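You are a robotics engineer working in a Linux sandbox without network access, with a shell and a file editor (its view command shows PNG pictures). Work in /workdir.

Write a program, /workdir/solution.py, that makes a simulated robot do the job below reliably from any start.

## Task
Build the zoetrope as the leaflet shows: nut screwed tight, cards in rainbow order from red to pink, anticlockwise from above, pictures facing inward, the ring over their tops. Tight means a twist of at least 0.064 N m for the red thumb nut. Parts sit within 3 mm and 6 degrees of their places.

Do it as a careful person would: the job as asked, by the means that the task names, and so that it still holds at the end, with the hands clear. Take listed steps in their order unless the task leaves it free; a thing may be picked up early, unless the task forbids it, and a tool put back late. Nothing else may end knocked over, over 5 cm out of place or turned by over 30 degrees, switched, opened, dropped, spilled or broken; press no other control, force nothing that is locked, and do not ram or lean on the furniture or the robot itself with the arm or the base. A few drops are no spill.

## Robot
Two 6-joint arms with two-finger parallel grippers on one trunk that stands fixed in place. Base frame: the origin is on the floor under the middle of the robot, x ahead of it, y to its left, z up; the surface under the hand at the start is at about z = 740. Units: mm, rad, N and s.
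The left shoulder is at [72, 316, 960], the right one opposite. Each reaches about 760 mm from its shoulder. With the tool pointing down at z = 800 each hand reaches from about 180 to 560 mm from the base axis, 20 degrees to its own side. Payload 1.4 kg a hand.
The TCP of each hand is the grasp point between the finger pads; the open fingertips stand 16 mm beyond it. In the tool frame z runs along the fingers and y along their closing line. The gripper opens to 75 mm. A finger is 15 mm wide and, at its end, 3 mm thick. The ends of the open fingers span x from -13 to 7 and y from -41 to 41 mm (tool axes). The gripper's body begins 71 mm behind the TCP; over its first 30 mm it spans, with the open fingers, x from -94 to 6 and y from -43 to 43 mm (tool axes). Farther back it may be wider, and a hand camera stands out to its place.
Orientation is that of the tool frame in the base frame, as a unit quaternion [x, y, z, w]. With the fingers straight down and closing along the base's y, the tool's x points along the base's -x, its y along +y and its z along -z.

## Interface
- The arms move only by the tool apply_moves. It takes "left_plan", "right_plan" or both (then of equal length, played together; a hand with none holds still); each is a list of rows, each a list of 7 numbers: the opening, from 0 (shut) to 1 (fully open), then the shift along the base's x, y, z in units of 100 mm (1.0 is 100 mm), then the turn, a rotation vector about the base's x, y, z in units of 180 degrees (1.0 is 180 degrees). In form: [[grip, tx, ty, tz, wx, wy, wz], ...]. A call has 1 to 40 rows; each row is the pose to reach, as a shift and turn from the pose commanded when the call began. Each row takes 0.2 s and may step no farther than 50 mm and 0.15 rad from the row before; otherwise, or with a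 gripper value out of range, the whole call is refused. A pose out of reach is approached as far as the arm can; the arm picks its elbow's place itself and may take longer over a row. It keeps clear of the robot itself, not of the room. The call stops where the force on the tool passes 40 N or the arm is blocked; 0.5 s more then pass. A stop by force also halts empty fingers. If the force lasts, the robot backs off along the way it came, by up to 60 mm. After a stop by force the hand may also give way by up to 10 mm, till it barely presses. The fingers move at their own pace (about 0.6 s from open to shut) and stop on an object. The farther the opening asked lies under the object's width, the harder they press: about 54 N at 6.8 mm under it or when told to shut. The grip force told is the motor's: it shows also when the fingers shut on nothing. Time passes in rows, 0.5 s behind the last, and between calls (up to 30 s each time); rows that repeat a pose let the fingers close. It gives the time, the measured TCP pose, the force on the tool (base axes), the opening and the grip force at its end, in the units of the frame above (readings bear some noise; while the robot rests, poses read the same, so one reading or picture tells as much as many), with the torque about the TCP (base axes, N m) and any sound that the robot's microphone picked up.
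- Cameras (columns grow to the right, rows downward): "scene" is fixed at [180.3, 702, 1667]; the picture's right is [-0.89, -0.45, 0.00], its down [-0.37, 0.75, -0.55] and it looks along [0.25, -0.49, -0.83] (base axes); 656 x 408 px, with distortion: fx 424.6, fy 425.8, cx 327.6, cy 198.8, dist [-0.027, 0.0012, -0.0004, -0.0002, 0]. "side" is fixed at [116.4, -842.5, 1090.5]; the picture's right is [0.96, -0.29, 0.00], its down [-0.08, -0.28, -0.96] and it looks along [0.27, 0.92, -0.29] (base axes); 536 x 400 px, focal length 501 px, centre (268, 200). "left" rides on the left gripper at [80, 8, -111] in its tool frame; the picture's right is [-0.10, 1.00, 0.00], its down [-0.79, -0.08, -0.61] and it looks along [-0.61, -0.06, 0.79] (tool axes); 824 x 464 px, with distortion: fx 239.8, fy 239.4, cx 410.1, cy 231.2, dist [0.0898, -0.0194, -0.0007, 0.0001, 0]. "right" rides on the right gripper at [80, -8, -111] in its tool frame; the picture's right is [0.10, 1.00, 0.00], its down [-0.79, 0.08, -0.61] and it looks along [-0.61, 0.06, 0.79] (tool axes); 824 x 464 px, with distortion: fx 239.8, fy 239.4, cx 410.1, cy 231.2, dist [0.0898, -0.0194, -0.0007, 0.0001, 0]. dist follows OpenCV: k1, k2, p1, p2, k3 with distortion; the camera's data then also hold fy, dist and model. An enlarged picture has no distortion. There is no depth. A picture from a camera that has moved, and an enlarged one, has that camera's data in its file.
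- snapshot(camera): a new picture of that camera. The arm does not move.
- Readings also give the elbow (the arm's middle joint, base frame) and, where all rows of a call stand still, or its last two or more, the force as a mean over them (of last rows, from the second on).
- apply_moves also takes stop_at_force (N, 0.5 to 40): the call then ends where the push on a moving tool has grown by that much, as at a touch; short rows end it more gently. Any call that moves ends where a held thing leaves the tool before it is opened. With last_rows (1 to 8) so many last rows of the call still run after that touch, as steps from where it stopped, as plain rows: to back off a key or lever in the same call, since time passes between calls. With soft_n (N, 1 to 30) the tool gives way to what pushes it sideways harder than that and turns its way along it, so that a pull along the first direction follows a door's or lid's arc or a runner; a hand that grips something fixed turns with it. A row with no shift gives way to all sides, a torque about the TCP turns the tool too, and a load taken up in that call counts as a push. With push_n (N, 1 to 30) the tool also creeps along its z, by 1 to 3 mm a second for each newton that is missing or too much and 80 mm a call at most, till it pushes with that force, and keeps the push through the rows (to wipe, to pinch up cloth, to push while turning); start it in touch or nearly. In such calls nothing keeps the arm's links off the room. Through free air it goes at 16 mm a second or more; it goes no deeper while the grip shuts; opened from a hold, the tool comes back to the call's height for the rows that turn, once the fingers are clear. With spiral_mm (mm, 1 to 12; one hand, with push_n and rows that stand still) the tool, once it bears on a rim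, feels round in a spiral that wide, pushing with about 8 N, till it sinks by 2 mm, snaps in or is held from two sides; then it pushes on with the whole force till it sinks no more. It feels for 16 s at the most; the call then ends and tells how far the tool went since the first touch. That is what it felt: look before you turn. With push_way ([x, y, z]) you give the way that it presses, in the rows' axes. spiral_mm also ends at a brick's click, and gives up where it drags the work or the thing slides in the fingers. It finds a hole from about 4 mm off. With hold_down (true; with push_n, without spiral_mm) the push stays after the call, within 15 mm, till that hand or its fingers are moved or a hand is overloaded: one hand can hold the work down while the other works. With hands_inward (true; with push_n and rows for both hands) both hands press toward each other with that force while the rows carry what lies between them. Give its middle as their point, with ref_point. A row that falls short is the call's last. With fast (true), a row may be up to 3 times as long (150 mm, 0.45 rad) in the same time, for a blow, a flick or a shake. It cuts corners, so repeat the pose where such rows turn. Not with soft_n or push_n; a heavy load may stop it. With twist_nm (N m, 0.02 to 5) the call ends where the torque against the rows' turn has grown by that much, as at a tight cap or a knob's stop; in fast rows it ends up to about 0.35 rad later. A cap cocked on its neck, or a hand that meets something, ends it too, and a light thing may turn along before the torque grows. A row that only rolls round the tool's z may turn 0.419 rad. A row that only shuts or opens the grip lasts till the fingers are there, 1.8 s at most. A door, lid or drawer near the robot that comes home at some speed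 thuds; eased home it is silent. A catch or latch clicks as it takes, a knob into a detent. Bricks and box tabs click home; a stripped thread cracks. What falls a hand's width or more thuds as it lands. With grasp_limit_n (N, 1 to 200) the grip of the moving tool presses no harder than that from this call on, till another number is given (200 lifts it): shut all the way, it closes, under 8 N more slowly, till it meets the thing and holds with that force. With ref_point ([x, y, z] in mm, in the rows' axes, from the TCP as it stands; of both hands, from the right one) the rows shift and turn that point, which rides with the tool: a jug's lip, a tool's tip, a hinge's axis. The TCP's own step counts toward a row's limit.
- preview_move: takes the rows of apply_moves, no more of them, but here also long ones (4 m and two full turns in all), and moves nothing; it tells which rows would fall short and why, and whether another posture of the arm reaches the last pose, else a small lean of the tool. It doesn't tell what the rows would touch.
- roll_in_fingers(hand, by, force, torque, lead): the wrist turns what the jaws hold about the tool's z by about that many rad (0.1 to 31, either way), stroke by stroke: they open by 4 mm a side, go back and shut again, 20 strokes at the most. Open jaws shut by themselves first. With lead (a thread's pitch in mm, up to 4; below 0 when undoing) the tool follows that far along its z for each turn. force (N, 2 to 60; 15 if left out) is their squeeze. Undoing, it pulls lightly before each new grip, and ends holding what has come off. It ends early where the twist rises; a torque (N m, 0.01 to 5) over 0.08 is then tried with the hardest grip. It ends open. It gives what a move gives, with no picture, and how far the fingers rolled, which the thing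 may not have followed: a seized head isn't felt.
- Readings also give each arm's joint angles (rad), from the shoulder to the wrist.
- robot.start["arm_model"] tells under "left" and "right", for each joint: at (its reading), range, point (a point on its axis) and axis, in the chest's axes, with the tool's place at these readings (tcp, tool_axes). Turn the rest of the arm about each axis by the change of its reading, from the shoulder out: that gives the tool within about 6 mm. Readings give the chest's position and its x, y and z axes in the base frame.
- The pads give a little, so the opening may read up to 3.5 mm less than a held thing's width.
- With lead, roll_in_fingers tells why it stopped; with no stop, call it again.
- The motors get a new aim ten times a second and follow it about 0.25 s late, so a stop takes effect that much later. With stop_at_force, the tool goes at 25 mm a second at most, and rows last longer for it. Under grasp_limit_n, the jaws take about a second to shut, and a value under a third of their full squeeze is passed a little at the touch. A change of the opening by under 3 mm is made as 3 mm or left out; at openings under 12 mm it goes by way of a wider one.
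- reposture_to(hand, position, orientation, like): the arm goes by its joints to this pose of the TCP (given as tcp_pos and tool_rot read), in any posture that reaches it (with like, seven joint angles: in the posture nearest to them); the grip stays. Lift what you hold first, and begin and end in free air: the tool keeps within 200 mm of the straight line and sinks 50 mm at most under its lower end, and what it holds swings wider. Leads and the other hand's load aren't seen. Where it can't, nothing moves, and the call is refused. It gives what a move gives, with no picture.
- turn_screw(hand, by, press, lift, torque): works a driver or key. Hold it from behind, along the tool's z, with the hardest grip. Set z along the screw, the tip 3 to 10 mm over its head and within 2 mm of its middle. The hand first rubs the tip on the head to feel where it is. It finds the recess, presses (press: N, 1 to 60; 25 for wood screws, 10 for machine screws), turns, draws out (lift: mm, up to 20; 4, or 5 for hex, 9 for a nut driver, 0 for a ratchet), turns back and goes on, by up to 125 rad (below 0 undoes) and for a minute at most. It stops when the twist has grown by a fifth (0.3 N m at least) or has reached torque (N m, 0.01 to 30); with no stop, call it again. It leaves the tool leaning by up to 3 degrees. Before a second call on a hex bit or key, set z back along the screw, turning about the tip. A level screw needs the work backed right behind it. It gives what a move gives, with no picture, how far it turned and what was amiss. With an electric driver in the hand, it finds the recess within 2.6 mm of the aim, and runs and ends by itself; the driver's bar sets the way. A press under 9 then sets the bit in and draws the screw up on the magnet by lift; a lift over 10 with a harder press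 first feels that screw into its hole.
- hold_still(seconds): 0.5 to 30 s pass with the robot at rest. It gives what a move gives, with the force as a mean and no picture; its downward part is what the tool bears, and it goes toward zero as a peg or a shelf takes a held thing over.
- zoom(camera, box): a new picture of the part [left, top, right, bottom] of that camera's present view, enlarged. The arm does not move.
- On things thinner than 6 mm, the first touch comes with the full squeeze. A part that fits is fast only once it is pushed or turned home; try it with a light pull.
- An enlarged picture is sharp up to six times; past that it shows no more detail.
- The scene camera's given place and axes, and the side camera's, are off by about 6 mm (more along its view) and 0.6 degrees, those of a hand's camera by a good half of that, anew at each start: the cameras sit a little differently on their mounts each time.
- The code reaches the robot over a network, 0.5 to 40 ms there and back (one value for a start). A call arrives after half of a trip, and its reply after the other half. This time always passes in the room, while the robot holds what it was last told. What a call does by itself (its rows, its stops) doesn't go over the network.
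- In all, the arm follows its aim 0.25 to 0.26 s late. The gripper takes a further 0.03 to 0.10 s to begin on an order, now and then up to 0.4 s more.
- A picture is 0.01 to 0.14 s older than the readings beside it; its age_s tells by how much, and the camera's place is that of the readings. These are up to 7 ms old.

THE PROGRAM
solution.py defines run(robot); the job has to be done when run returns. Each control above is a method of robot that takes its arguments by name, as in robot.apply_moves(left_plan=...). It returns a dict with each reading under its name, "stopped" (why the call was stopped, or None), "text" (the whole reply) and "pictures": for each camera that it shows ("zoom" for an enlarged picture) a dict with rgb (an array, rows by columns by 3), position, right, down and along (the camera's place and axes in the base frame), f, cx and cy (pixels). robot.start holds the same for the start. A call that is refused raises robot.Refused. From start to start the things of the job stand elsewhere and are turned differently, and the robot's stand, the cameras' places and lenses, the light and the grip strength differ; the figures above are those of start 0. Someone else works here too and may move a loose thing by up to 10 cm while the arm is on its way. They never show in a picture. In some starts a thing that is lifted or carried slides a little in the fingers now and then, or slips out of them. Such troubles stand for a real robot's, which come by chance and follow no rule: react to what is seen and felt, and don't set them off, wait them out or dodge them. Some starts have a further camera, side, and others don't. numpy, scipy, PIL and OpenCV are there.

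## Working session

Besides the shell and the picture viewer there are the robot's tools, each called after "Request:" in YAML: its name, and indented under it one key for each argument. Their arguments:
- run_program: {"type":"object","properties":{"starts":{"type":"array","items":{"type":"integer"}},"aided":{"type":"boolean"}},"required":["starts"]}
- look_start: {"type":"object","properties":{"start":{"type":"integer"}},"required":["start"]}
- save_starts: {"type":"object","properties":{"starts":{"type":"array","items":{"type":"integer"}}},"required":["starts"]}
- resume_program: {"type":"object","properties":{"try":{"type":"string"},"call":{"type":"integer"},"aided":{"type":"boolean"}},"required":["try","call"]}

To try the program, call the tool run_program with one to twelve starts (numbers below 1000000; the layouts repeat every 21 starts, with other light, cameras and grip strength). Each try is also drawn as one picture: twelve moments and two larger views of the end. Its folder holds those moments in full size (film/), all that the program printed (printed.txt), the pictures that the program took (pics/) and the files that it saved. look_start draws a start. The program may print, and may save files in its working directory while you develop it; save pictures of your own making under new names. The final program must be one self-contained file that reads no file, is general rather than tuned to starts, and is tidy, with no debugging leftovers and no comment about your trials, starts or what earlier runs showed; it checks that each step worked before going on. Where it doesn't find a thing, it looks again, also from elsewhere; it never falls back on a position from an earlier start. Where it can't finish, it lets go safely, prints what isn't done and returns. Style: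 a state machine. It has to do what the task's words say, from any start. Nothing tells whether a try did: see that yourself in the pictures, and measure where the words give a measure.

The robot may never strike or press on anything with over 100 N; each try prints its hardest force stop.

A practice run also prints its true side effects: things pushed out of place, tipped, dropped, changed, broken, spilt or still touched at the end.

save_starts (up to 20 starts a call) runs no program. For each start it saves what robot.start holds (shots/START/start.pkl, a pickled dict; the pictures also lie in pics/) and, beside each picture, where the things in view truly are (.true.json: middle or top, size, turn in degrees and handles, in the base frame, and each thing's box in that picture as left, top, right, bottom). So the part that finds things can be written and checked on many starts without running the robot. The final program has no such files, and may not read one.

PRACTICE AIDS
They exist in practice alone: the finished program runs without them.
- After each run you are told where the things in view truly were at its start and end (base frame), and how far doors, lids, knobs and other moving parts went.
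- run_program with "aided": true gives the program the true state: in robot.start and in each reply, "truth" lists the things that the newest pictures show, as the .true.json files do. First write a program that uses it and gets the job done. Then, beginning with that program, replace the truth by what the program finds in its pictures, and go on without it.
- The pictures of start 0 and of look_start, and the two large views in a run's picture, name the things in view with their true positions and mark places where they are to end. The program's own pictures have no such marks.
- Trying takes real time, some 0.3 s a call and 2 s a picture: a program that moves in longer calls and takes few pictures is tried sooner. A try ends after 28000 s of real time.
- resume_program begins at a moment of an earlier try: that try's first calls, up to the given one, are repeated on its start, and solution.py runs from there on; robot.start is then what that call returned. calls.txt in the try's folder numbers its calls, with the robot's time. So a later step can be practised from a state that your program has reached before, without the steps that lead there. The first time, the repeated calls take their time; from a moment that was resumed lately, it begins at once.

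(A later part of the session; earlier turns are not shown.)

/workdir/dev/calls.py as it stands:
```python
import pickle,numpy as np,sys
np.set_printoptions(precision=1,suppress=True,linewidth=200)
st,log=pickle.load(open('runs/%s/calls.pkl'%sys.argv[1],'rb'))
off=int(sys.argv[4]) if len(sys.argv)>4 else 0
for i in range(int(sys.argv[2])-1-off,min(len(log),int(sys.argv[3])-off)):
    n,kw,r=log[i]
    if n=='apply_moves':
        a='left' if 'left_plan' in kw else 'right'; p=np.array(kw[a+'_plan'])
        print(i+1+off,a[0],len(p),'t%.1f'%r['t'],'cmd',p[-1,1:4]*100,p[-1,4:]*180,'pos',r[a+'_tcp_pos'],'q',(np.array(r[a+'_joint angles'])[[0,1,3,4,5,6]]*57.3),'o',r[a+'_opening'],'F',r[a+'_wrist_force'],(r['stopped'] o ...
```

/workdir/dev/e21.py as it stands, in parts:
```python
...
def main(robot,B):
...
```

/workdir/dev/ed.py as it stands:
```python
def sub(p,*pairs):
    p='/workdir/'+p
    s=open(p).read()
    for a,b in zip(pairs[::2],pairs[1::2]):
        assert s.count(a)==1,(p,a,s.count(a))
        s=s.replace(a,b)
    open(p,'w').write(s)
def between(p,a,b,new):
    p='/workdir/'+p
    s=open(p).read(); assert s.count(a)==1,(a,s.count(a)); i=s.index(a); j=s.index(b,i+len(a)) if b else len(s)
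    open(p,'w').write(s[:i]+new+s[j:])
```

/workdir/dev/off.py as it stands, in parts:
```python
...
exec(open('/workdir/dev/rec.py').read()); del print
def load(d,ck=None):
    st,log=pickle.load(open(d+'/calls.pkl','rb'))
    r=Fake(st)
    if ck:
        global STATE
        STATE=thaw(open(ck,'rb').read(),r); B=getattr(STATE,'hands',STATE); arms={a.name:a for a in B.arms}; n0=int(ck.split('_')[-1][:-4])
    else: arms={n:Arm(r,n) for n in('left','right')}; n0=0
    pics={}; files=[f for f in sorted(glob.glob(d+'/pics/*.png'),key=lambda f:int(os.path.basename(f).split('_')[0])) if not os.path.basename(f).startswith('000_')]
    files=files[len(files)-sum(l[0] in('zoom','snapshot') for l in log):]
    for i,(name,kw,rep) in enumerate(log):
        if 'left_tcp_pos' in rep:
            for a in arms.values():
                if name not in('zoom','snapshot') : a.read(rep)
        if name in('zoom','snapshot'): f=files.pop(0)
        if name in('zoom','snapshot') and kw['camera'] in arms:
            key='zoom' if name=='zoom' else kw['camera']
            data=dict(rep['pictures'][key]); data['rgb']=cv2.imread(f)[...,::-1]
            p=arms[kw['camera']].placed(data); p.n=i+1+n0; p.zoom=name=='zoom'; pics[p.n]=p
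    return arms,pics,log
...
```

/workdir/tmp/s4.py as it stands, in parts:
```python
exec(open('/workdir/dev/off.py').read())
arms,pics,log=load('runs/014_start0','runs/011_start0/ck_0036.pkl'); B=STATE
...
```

Request:
run_program:
  starts: [11,17,4,12,15]

```text
start 11: the program ran to its end; ended at 71 s after 41 calls; force stops 0; side effects: none; picture: runs/037_start11/film.png
truly, at the start (base frame, mm): spindle stand middle [472.0, 174.0, 797.0], turned -88.0 degrees; brass collar middle [530.0, 41.0, 746.0], turned 34.0 degrees; brass collar middle [585.0, 222.0, 746.0], turned -10.0 degrees; slotted turntable middle [709.0, 27.0, 760.0], turned -10.0 degrees; red picture card middle [460.0, 295.0, 788.0], turned 92.0 degrees; orange picture card middle [699.0, 243.0, 788.0], turned 111.0 degrees; yellow picture card middle [454.0, 427.0, 788.0], turned 92.0 degrees; green picture card middle [651.0, 366.0, 788.0], turned 111.0 degrees; teal picture card middle [722.0, 181.0, 788.0], turned 111.0 degrees; blue picture card middle [451.0, 493.0, 788.0], turned 92.0 degrees; purple picture card middle [675.0, 305.0, 788.0], turned 111.0 degrees; pink picture card middle [457.0, 361.0, 788.0], turned 92.0 degrees; black rim ring middle [510.0, -320.0, 748.0], turned -170.0 degrees; red thumb nut middle [743.0, -104.0, 747.0], turned 170.0 degrees; card rack middle [457.0, 394.0, 749.0], turned -88.0 degrees
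truly, at the end (base frame, mm): spindle stand middle [472.0, 174.0, 797.0], turned -88.0 degrees; brass collar middle [530.0, 41.0, 746.0], turned 34.0 degrees; brass collar middle [585.0, 222.0, 746.0], turned -10.0 degrees; slotted turntable middle [709.0, 27.0, 760.0], turned -10.0 degrees; red picture card middle [460.0, 295.0, 788.0], turned 92.0 degrees; orange picture card middle [699.0, 243.0, 788.0], turned 111.0 degrees; yellow picture card middle [454.0, 427.0, 788.0], turned 92.0 degrees; green picture card middle [651.0, 366.0, 788.0], turned 111.0 degrees; teal picture card middle [722.0, 181.0, 788.0], turned 111.0 degrees; blue picture card middle [451.0, 493.0, 788.0], turned 92.0 degrees; purple picture card middle [675.0, 305.0, 788.0], turned 111.0 degrees; pink picture card middle [457.0, 361.0, 788.0], turned 92.0 degrees; black rim ring middle [510.0, -320.0, 748.0], turned -170.0 degrees; red thumb nut middle [743.0, -104.0, 747.0], turned 170.0 degrees; card rack middle [688.0, 274.0, 749.0], turned -69.0 degrees; card rack middle [457.0, 394.0, 749.0], turned -88.0 degrees
CRASH File "solution.py", line 2536, in EXPERIMENT | gs=shop.card_grasps(card); g=min(gs,key=lambda g:-abs(g.hold[2,2])) | ValueError: min() iterable argument is empty

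start 17: the program ran to its end; ended at 452 s after 251 calls; force stops 0; side effects: zo teal on the floor; picture: runs/037_start17/film.png
truly, at the start (base frame, mm): spindle stand middle [518.0, 119.0, 797.0], turned -153.0 degrees; brass collar middle [447.0, -5.0, 746.0], turned 65.0 degrees; brass collar middle [649.0, 140.0, 746.0], turned 12.0 degrees; slotted turntable middle [614.0, -61.0, 760.0], turned -90.0 degrees; red picture card middle [451.0, 383.0, 788.0], turned 97.0 degrees; orange picture card middle [665.0, 433.0, 788.0], turned 116.0 degrees; yellow picture card middle [436.0, 514.0, 788.0], turned 97.0 degrees; green picture card middle [608.0, 552.0, 788.0], turned 116.0 degrees; teal picture card middle [693.0, 373.0, 788.0], turned 116.0 degrees; blue picture card middle [428.0, 580.0, 788.0], turned 97.0 degrees; purple picture card middle [636.0, 492.0, 788.0], turned 116.0 degrees; pink picture card middle [443.0, 449.0, 788.0], turned 97.0 degrees; black rim ring middle [536.0, -299.0, 748.0], turned 36.0 degrees; red thumb nut middle [385.0, 22.0, 747.0], turned -151.0 degrees; card rack middle [441.0, 482.0, 749.0], turned -83.0 degrees
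truly, at the end (base frame, mm): spindle stand middle [518.0, 119.0, 797.0], turned -153.0 degrees; brass collar middle [447.0, -5.0, 746.0], turned 65.0 degrees; brass collar middle [649.0, 140.0, 746.0], turned 12.0 degrees; slotted turntable middle [614.0, -61.0, 760.0], turned -90.0 degrees; red picture card middle [451.0, 383.0, 788.0], turned 97.0 degrees; orange picture card middle [653.0, 427.0, 787.0], turned 112.0 degrees; yellow picture card middle [436.0, 514.0, 788.0], turned 97.0 degrees; green picture card middle [603.0, 550.0, 787.0], turned 112.0 degrees; teal picture card middle [363.0, 88.0, 1.0], turned -90.0 degrees; blue picture card middle [428.0, 580.0, 788.0], turned 97.0 degrees; purple picture card middle [627.0, 488.0, 788.0], turned 112.0 degrees; pink picture card middle [443.0, 449.0, 788.0], turned 97.0 degrees; black rim ring middle [536.0, -299.0, 748.0], turned 36.0 degrees; red thumb nut middle [385.0, 22.0, 747.0], turned -151.0 degrees; card rack middle [441.0, 482.0, 749.0], turned -83.0 degrees; card rack middle [640.0, 458.0, 749.0], turned -68.0 degrees
survey: the purple card is not clearly seen
survey: the teal card is not clearly seen
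survey: the teal card is not clearly seen
survey: the teal card is not clearly seen
survey: not found: rack
rack moved [46.62 25.46  0.03] -4.139823890561296
CRASH File "solution.py", line 2536, in EXPERIMENT | gs=shop.card_grasps(card); g=min(gs,key=lambda g:-abs(g.hold[2,2])) | ValueError: min() iterable argument is empty

start 4: the program ran to its end; ended at 152 s after 99 calls; force stops 0; side effects: zo orange on the floor; zo green on the floor; zo teal on the floor; picture: runs/037_start4/film.png
truly, at the start (base frame, mm): spindle stand middle [499.0, 79.0, 797.0], turned -165.0 degrees; brass collar middle [412.0, -41.0, 746.0], turned 136.0 degrees; brass collar middle [380.0, 177.0, 746.0], turned -74.0 degrees; slotted turntable middle [650.0, -125.0, 760.0], turned -89.0 degrees; red picture card middle [406.0, 253.0, 788.0], turned 86.0 degrees; orange picture card middle [595.0, 299.0, 788.0], turned 89.0 degrees; yellow picture card middle [416.0, 385.0, 788.0], turned 86.0 degrees; green picture card middle [598.0, 431.0, 788.0], turned 89.0 degrees; teal picture card middle [594.0, 233.0, 788.0], turned 89.0 degrees; blue picture card middle [421.0, 450.0, 788.0], turned 86.0 degrees; purple picture card middle [597.0, 365.0, 788.0], turned 89.0 degrees; pink picture card middle [411.0, 319.0, 788.0], turned 86.0 degrees; black rim ring middle [445.0, -344.0, 748.0], turned 65.0 degrees; red thumb nut middle [515.0, -67.0, 747.0], turned 57.0 degrees; card rack middle [415.0, 352.0, 749.0], turned -94.0 degrees; card rack middle [597.0, 332.0, 749.0], turned -91.0 degrees
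truly, at the end (base frame, mm): spindle stand middle [560.0, 45.0, 797.0], turned -165.0 degrees; brass collar middle [412.0, -41.0, 746.0], turned 136.0 degrees; brass collar middle [380.0, 177.0, 746.0], turned -74.0 degrees; slotted turntable middle [650.0, -125.0, 760.0], turned -89.0 degrees; red picture card middle [406.0, 253.0, 788.0], turned 86.0 degrees; orange picture card middle [136.0, 204.0, 1.0], turned -106.0 degrees; yellow picture card middle [416.0, 385.0, 788.0], turned 86.0 degrees; green picture card middle [357.0, 122.0, 1.0], turned 141.0 degrees; teal picture card middle [55.0, 328.0, 1.0], turned -148.0 degrees; blue picture card middle [421.0, 450.0, 788.0], turned 86.0 degrees; purple picture card middle [592.0, 367.0, 787.0], turned 88.0 degrees; pink picture card middle [411.0, 319.0, 788.0], turned 86.0 degrees; black rim ring middle [445.0, -344.0, 748.0], turned 65.0 degrees; red thumb nut middle [515.0, -67.0, 747.0], turned 57.0 degrees; card rack middle [415.0, 352.0, 749.0], turned -94.0 degrees; card rack middle [588.0, 335.0, 749.0], turned -92.0 degrees
rack moved [-5.3  -0.39 -0.37] -0.3778462160105981
rack moved [-7.13  3.09 -0.57] -0.31052304137900527
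trouble the purple card is not where it was
rack moved [-9.63  3.07 -0.72] -0.31685924218581946

start 12: the program ran to its end; ended at 150 s after 97 calls; force stops 0; side effects: none; picture: runs/037_start12/film.png
truly, at the start (base frame, mm): spindle stand middle [612.0, 108.0, 797.0], turned 161.0 degrees; brass collar middle [629.0, -25.0, 746.0], turned 27.0 degrees; brass collar middle [388.0, 151.0, 746.0], turned 166.0 degrees; slotted turntable middle [444.0, -164.0, 760.0], turned -178.0 degrees; red picture card middle [427.0, 283.0, 788.0], turned 108.0 degrees; orange picture card middle [563.0, 329.0, 788.0], turned 81.0 degrees; yellow picture card middle [385.0, 409.0, 788.0], turned 108.0 degrees; green picture card middle [582.0, 460.0, 788.0], turned 81.0 degrees; teal picture card middle [553.0, 264.0, 788.0], turned 81.0 degrees; blue picture card middle [364.0, 471.0, 788.0], turned 108.0 degrees; purple picture card middle [572.0, 395.0, 788.0], turned 81.0 degrees; pink picture card middle [406.0, 346.0, 788.0], turned 108.0 degrees; black rim ring middle [389.0, -375.0, 748.0], turned 153.0 degrees; red thumb nut middle [491.0, 112.0, 747.0], turned 169.0 degrees; card rack middle [397.0, 378.0, 749.0], turned -72.0 degrees
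truly, at the end (base frame, mm): spindle stand middle [612.0, 108.0, 797.0], turned 161.0 degrees; brass collar middle [629.0, -25.0, 746.0], turned 27.0 degrees; brass collar middle [388.0, 151.0, 746.0], turned 166.0 degrees; slotted turntable middle [444.0, -164.0, 760.0], turned -178.0 degrees; red picture card middle [427.0, 283.0, 788.0], turned 108.0 degrees; orange picture card middle [326.0, 91.0, 747.0], turned -43.0 degrees; yellow picture card middle [385.0, 409.0, 788.0], turned 108.0 degrees; green picture card middle [579.0, 453.0, 787.0], turned 82.0 degrees; teal picture card middle [346.0, 116.0, 741.0], turned -41.0 degrees; blue picture card middle [364.0, 471.0, 788.0], turned 108.0 degrees; purple picture card middle [346.0, 112.0, 744.0], turned 138.0 degrees; pink picture card middle [406.0, 346.0, 788.0], turned 108.0 degrees; black rim ring middle [389.0, -375.0, 748.0], turned 153.0 degrees; red thumb nut middle [491.0, 112.0, 747.0], turned 169.0 degrees; card rack middle [397.0, 378.0, 749.0], turned -72.0 degrees; card rack middle [568.0, 354.0, 749.0], turned -98.0 degrees
rack moved [ 0.13 -6.99  0.33] 0.6071163077161769
trouble the green card is not where it was
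rack moved [-1.34 -7.3  -0.11] 0.5628357415727301
rack moved [-1.38 -7.41 -0.24] 0.7809764028808249

start 15: the program ran to its end; ended at 170 s after 120 calls; force stops 0; side effects: zo green on the floor; zo purple on the floor; picture: runs/037_start15/film.png
truly, at the start (base frame, mm): spindle stand middle [507.0, 196.0, 797.0], turned -151.0 degrees; brass collar middle [640.0, 282.0, 746.0], turned -98.0 degrees; brass collar middle [418.0, 60.0, 746.0], turned 67.0 degrees; slotted turntable middle [631.0, -108.0, 760.0], turned 16.0 degrees; red picture card middle [435.0, 407.0, 788.0], turned 88.0 degrees; orange picture card middle [526.0, 426.0, 788.0], turned 80.0 degrees; yellow picture card middle [439.0, 539.0, 788.0], turned 88.0 degrees; green picture card middle [550.0, 556.0, 788.0], turned 80.0 degrees; teal picture card middle [514.0, 362.0, 788.0], turned 80.0 degrees; blue picture card middle [441.0, 605.0, 788.0], turned 88.0 degrees; purple picture card middle [538.0, 491.0, 788.0], turned 80.0 degrees; pink picture card middle [437.0, 473.0, 788.0], turned 88.0 degrees; black rim ring middle [402.0, -157.0, 748.0], turned -84.0 degrees; red thumb nut middle [412.0, 319.0, 747.0], turned -14.0 degrees; card rack middle [440.0, 506.0, 749.0], turned -92.0 degrees
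truly, at the end (base frame, mm): spindle stand middle [507.0, 196.0, 797.0], turned -151.0 degrees; brass collar middle [640.0, 282.0, 746.0], turned -98.0 degrees; brass collar middle [418.0, 60.0, 746.0], turned 67.0 degrees; slotted turntable middle [631.0, -108.0, 760.0], turned 16.0 degrees; red picture card middle [435.0, 407.0, 788.0], turned 88.0 degrees; orange picture card middle [322.0, 74.0, 782.0], turned -40.0 degrees; yellow picture card middle [439.0, 539.0, 788.0], turned 88.0 degrees; green picture card middle [93.0, 333.0, 1.0], turned 140.0 degrees; teal picture card middle [378.0, 27.0, 763.0], turned -129.0 degrees; blue picture card middle [441.0, 605.0, 788.0], turned 88.0 degrees; purple picture card middle [-22.0, 298.0, 1.0], turned -135.0 degrees; pink picture card middle [437.0, 473.0, 788.0], turned 88.0 degrees; black rim ring middle [402.0, -157.0, 748.0], turned -84.0 degrees; red thumb nut middle [412.0, 319.0, 747.0], turned -14.0 degrees; card rack middle [538.0, 391.0, 749.0], turned -115.0 degrees; card rack middle [440.0, 506.0, 749.0], turned -92.0 degrees
rack moved [ 0.45  0.82 -0.57] -0.04130248576797031
rack moved [  8.49 -69.94  -0.66] -18.753339038079076
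rack moved [  6.71 -67.09  -0.71] -14.247417486235305
rack moved [  6.53 -67.27  -1.98] -14.268474352069674
```

```bash
cd /workdir && grep -v "^    [a-z]" runs/037_start15/trace.txt | cut -c1-200 | head -50; cat tmp/v.py; ls runs/037_start15/pics | sed -n 25,60p | tr '\n' ' '
```

```text
   [4] fit calibrate_fingers finger step [-2.82 -0.12  1.04] [ 0. -0. -0.] share 0.99 at [-2.82 -0.12  1.04]
   [24] fit calibrate_fingers finger step [-3.73  1.37  5.39] [ 0. -0. -0.] share 0.89 at [-3.73  1.37  5.39]
== checkpoint 41 t=70 next: place_stand (cpu 8)
 [41 t=70] pick(left teal card tilt0 lean0)
   [43] fit standing_card teal step [ 0.78 -0.18 -0.73] [-1.63  0.06  0.02] share 0.86
  closed: lag [-0.18  0.28 -0.05 -0.    0.   -0.  ]
   [53] fit look_at_load teal step [ 1.33 -0.18  1.62] [0.39 0.32 0.02] share 0.92
  lifted: lag [ 0.39  0.31 -0.31 -0.    0.    0.  ] hold [-0.94  0.3  -1.62 -0.01  0.01 -0.  ]
   [call 56 apply_moves] heard: thud
 [56 t=90] find_again(rack)
   [59] fit look rack step [ 0.88 -0.31 -0.57] [ 0.04 -0.1  -0.04] share 0.79 at [535.09 465.39 739.43]
rack moved [ 0.45  0.82 -0.57] -0.04130248576797031
 [59 t=94] pick(left green card tilt12 lean11)
   [61] fit standing_card green step [1.4  3.05 1.28] [-1.45 -0.03  0.03] share 0.98
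  closed: lag [-2.2  -1.31  1.72 -0.    0.01 -0.  ]
   [73] fit look_at_load green step [-0.03 -0.01 -0.31] [0.45 0.36 0.01] share 0.81
  lifted: lag [-2.57 -1.59 -3.95 -0.01  0.01 -0.  ] hold [ 0.53  0.55  0.2  -0.01  0.01  0.  ]
   [call 76 apply_moves] heard: thud, thud
 [76 t=117] find_again(rack)
   [79] fit look rack step [-2.48  6.04 -0.47] [0.01 0.03 2.59] share 0.11 at [528.71 464.   739.53]
   [80] fit look rack step [-0.69 -3.86 -0.66] [ 0.1  -0.02 -1.67] share 0.89 at [543.13 394.64 739.34]
rack moved [  8.49 -69.94  -0.66] -18.753339038079076
 [80 t=120] pick(left purple card tilt0 lean11)
   [82] fit standing_card purple step [-0.02 -4.22 -0.02] [-5.07 -0.    3.16] share 0.49
   [82] fit standing_card purple step [-0.01  6.51 -0.  ] [ 0.83 -0.   -0.04] share 0.25
   [82] fit standing_card purple step [2.32 2.39 0.43] [2.01 0.01 4.  ] share 0.53
  closed: lag [ 0.78  0.02  0.51  0.   -0.01 -0.  ]
   [94] fit look_at_load purple step [1.28 0.59 0.38] [-0.37 -1.29 -0.04] share 0.78
  lifted: lag [-0.11 -0.44 -1.19  0.01 -0.   -0.  ] hold [-2.88  0.13 -0.4   0.01 -0.02  0.  ]
   [call 97 apply_moves] heard: thud, thud
 [97 t=142] find_again(rack)
   [call 98 apply_moves] heard: thud
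   [100] fit look rack step [ 1.65  2.92 -0.71] [ 0.13 -0.13  4.51] share 0.87 at [541.35 397.48 739.29]
rack moved [  6.71 -67.09  -0.71] -14.247417486235305
 [100 t=145] pick(left orange card tilt0 lean0)
   [102] fit standing_card orange step [1.16 2.39 0.19] [-3.57  0.02  0.09] share 0.80
  closed: lag [ 0.83  0.56 -0.58  0.   -0.01 -0.  ]
   [114] fit look_at_load orange step [-1.34 -0.14  0.74] [0.08 0.65 0.03] share 1.00
  lifted: lag [ 0.8  -0.32 -0.51 -0.   -0.   -0.  ] hold [ 2.15 -0.05 -0.74 -0.    0.01 -0.  ]
   [call 117 apply_moves] heard: thud
 [117 t=167] find_again(rack)
   [120] fit look rack step [-0.24  0.1  -1.98] [ 0.17 -0.23 -0.02] share 0.86 at [541.17 397.31 738.02]
rack moved [  6.53 -67.27  -1.98] -14.268474352069674
import sys; sys.path.insert(0,'/workdir/dev')
from off import *
d=sys.argv[1]; arms,pics,log=load('runs/'+d)
ns=[int(x) for x in sys.argv[2].split(',')]
ims=[]
for n in ns:
    im=np.clip(pics[n].image*1.3,0,255).astype(np.uint8).copy(); cv2.putText(im,str(n),(5,25),0,0.9,(255,255,0),2); ims.append(im)
tile(ims,int(sys.argv[3]),size=(int(sys.argv[4]),int(sys.argv[4])))
021_left.json 021_left.png 024_left.json 024_left.png 028_right.json 028_right.png 029_zoom.json 029_zoom.png 032_right.json 032_right.png 034_right.json 034_right.png 037_right.json 037_right.png 039_right.json 039_right.png 041_right.json 041_right.png 044_right.json 044_right.png 048_left.json 048_left.png 050_left.json 050_left.png 053_zoom.json 053_zoom.png 061_scene.json 061_scene.png 062_left.json 062_left.png 064_zoom.json 064_zoom.png 065_left.json 065_left.png 070_left.json 070_left.png 
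```

```bash
cd /workdir && python3 - <<'EOF'
import sys,re; sys.path.insert(0,'/workdir/dev')
from ed import *
sub('dev/off.py',"        if name in('zoom','snapshot') and kw['camera'] in arms:","        if name in('zoom','snapshot'): FILES[i+1+n0]=f\n        if name in('zoom','snapshot') and kw['camera'] in arms:","def load(d,ck=None):","FILES={}\ndef load(d,ck=None):")
sub('tmp/v.py',"im=np.clip(pics[n].image*1.3,0,255)","import off; im=np.clip((pics[n].image if n in pics else cv2.imread(off.FILES[n])[...,::-1])*1.3,0,255)")
EOF
python3 dev/calls.py 037_start15 60 76 | cut -c1-190; python3 tmp/v.py 037_start15 61,70,71,73,74,78 3 560
```

```text
60 l 14 t97.5 cmd [ 94.6 117.1 -96.3] [-6.8 -9.4 60.7] pos [542.5, 544.5, 861.5] q [-29.6  61.1  39.4  64.   92.9  50.1] o 33.2 F [9.6, 4.5, 0.2] 
62 l 2 t98.6 cmd [-5.2  3.1  1.7] [ 0.2 -0.3  0.5] pos [537.7, 547.7, 862.1] q [-30.   59.1  43.1  62.   93.1  50.3] o 25.2 F [0.0, 0.5, -0.8] 
63 l 6 t100.3 cmd [  8.    6.4 -34.7] [-0.  -0.  -0.3] pos [544.7, 554.1, 829.9] q [-30.3  63.1  42.6  58.3  93.1  50.2] o 25.2 F [-7.8, -4.8, 1.0] 
64 l 1 t101.0 cmd [ 1.   0.1 -2.5] [-0.1  0.1 -0.4] pos [545.7, 554.6, 828.5] q [-30.3  63.5  42.3  58.2  93.   49.8] o 25.2 F [4.2, 0.9, 2.0] 
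65 l 1 t101.7 cmd [ 0.  -0.5 -1.1] [-0.1  0.  -0. ] pos [545.8, 554.4, 826.6] q [-30.2  63.5  42.7  57.8  93.   49.9] o 25.2 F [2.5, 1.6, 1.7] 
66 l 1 t102.4 cmd [-0.1 -0.2  0.8] [-0.1  0.  -0. ] pos [545.9, 554.4, 827.0] q [-30.2  63.5  42.6  57.9  93.   49.9] o 25.2 F [-3.3, -2.8, -0.5] 
67 l 4 t103.7 cmd [-12.2   1.9   0.8] [-0.1  0.1 -0. ] pos [534.0, 555.4, 825.2] q [-31.   60.1  49.5  54.6  92.9  49.2] o 25.2 F [6.1, 2.3, -0.4] 
68 l 1 t106.2 cmd [0. 0. 0.] [0. 0. 0.] pos [531.7, 554.6, 828.7] q [-31.1  59.9  49.1  55.7  92.7  49. ] o 2.4 F [-4.9, -2.4, 2.0] 
69 l 1 t107.4 cmd [0. 0. 0.] [0. 0. 0.] pos [531.2, 554.7, 828.8] q [-31.2  59.5  49.8  55.2  92.5  48.7] o 2.1 F [3.2, 2.7, 5.1] 
72 l 8 t109.6 cmd [-2.1  2.3 23.5] [ 0.4 -0.4  0.4] pos [528.7, 556.8, 846.6] q [-31.5  58.5  47.7  58.2  92.4  48.5] o 2.1 F [-0.4, -0.4, -1.5] 
75 l 26 t115.7 cmd [-208.9 -485.4  108.7] [   7.2   19.4 -120.3] pos [322.8, 73.4, 959.0] q [40.9 27.2 75.6 77.7 90.3  0.1] o 2.1 F [0.4, 1.1, 0.1] 
76 l 1 t116.6 cmd [0. 0. 0.] [0. 0. 0.] pos [322.7, 73.4, 959.5] q [40.9 27.2 75.4 77.8 90.3  0.1] o 30.1 F [0.3, 0.3, -1.5] 
```

View /workdir/tmp/m.png

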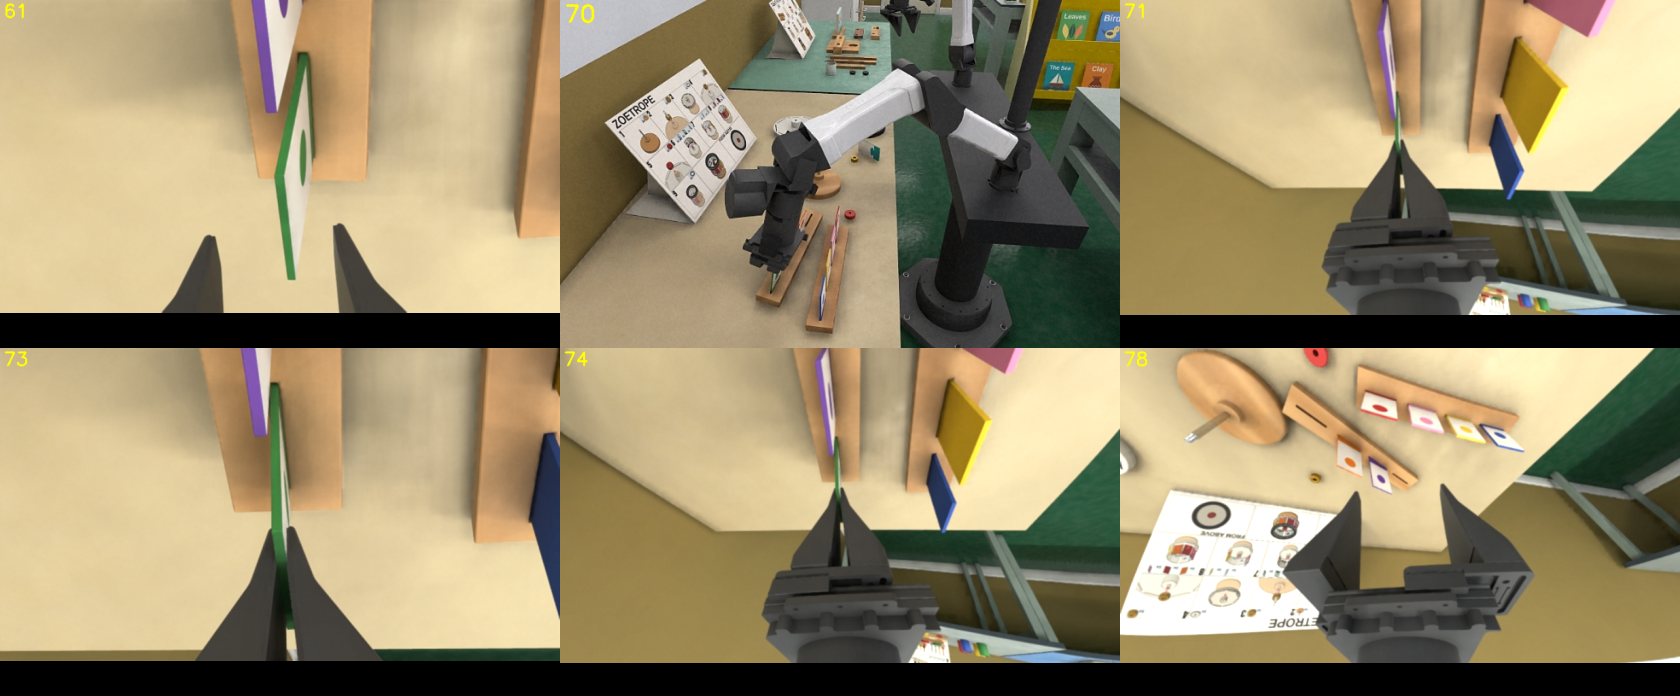

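```bash
cd /workdir
grep -h "standing_card\|rack step" runs/037_start4/trace.txt runs/037_start12/trace.txt runs/037_start17/trace.txt | cut -c1-140; grep -A18 "next: place_stand" runs/037_start17/trace.txt | grep rack
```

```text
   [43] fit standing_card teal step [-2.    0.23 -1.23] [-1.37 -0.01  0.06] share 0.98
   [59] fit look rack step [-0.64  5.27 -0.37] [ 0.1  -0.07 -0.38] share 0.79 at [600.29 319.21 739.63]
   [61] fit standing_card green step [ 1.42 -3.22  0.83] [0.44 0.09 0.27] share 0.98
   [77] fit look rack step [ 3.37  2.02 -0.57] [0.12 0.   0.07] share 0.76 at [598.46 322.68 739.43]
   [79] fit standing_card purple step [-2.33 -0.81 -0.43] [ 0.98 -0.05  0.26] share 0.14
   [79] fit standing_card purple step [-0.02  3.3   0.04] [ 3.21 -0.    1.62] share 0.10
   [79] fit standing_card purple step [-2.3   6.07 -0.37] [-1.84 -0.05  0.16] share 0.50
   [81] fit standing_card orange step [ 0.71 -1.43 -0.1 ] [-3.53  0.04  0.14] share 0.96
   [99] fit look rack step [-0.14  2.49 -0.72] [ 0.17 -0.04 -0.01] share 0.68 at [595.96 322.67 739.28]
   [43] fit standing_card teal step [-0.83  0.01 -0.64] [-1.63  0.    0.14] share 1.00
   [59] fit look rack step [-6.88 -1.24  0.33] [ 0.04 -0.05  0.61] share 0.79 at [584.55 347.76 740.33]
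   [61] fit standing_card green step [ 2.33 -6.52  0.72] [-0.73  0.05  1.61] share 0.30
   [61] fit standing_card green step [ 0.   -1.57 -0.03] [-0.16  0.   -0.01] share 0.36
   [61] fit standing_card green step [  0.02 -10.44   0.14] [-5.57 -0.    0.86] share 0.24
   [63] fit standing_card purple step [-0.18 -0.15 -1.  ] [ 2.61 -0.06 -0.09] share 0.98
   [78] fit look rack step [-0.52  1.41 -0.11] [ 0.13 -0.11 -0.04] share 0.75 at [583.07 347.45 739.89]
   [80] fit standing_card orange step [ 1.1  -0.89 -0.02] [-3.86  0.04  0.21] share 0.98
   [97] fit look rack step [-0.12  0.02 -0.24] [ 0.22 -0.25  0.22] share 0.85 at [583.03 347.33 739.76]
   [229] fit standing_card teal step [-1.46  4.76  2.3 ] [ 0.26  0.18 -0.4 ] share 0.57
   [246] fit look rack step [ 0.01 -3.44  0.07] [ 0.   -0.1  -4.85] share 0.27 at [674.29 442.98 740.07]
   [247] fit look rack step [-0.   -2.25  0.04] [ 0.   -0.01 -0.59] share 0.06 at [578.14 409.69 740.04]
   [250] fit look rack step [  0.03 -12.05   0.32] [-0.   -0.03 -1.04] share 0.06 at [682.21 446.37 740.32]
   [251] fit look rack step [-4.13 22.63  0.03] [ 0.03 -0.11  0.96] share 0.63 at [717.75 467.08 740.03]
    rack [671.13 441.62 740.  ]
    rack [460.29 469.63 740.  ]
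```

```bash
cd /workdir && wc -l src/*.py dev/*.py
```

```text
   127 src/00_head.py
   329 src/10_arm.py
   256 src/20_picture.py
   150 src/25_shapes.py
   191 src/30_chart.py
   137 src/40_calibration.py
   247 src/50_bench.py
   228 src/55_hands.py
   197 src/58_workshop.py
   515 src/60_job.py
    44 dev/base.py
    10 dev/build.py
     9 dev/calls.py
    98 dev/common.py
    14 dev/e1.py
    33 dev/e10.py
    19 dev/e11.py
    16 dev/e12.py
    18 dev/e13.py
    16 dev/e14.py
    19 dev/e15.py
    13 dev/e16.py
    22 dev/e17.py
    16 dev/e18.py
    24 dev/e19.py
    30 dev/e2.py
    20 dev/e20.py
    15 dev/e21.py
    22 dev/e3.py
    20 dev/e4.py
    15 dev/e5.py
    51 dev/e6.py
    30 dev/e7.py
    35 dev/e8.py
    19 dev/e9.py
    11 dev/ed.py
   103 dev/fake.py
    43 dev/kin.py
    35 dev/kin_core.py
    62 dev/main.py
    22 dev/models.py
    66 dev/off.py
    13 dev/plot.py
    11 dev/ps.py
    68 dev/rec.py
    16 dev/sheet.py
    95 dev/vis.py
    26 dev/x1.py
    31 dev/x2.py
    33 dev/x3.py
    17 dev/y1.py
  3657 total
```

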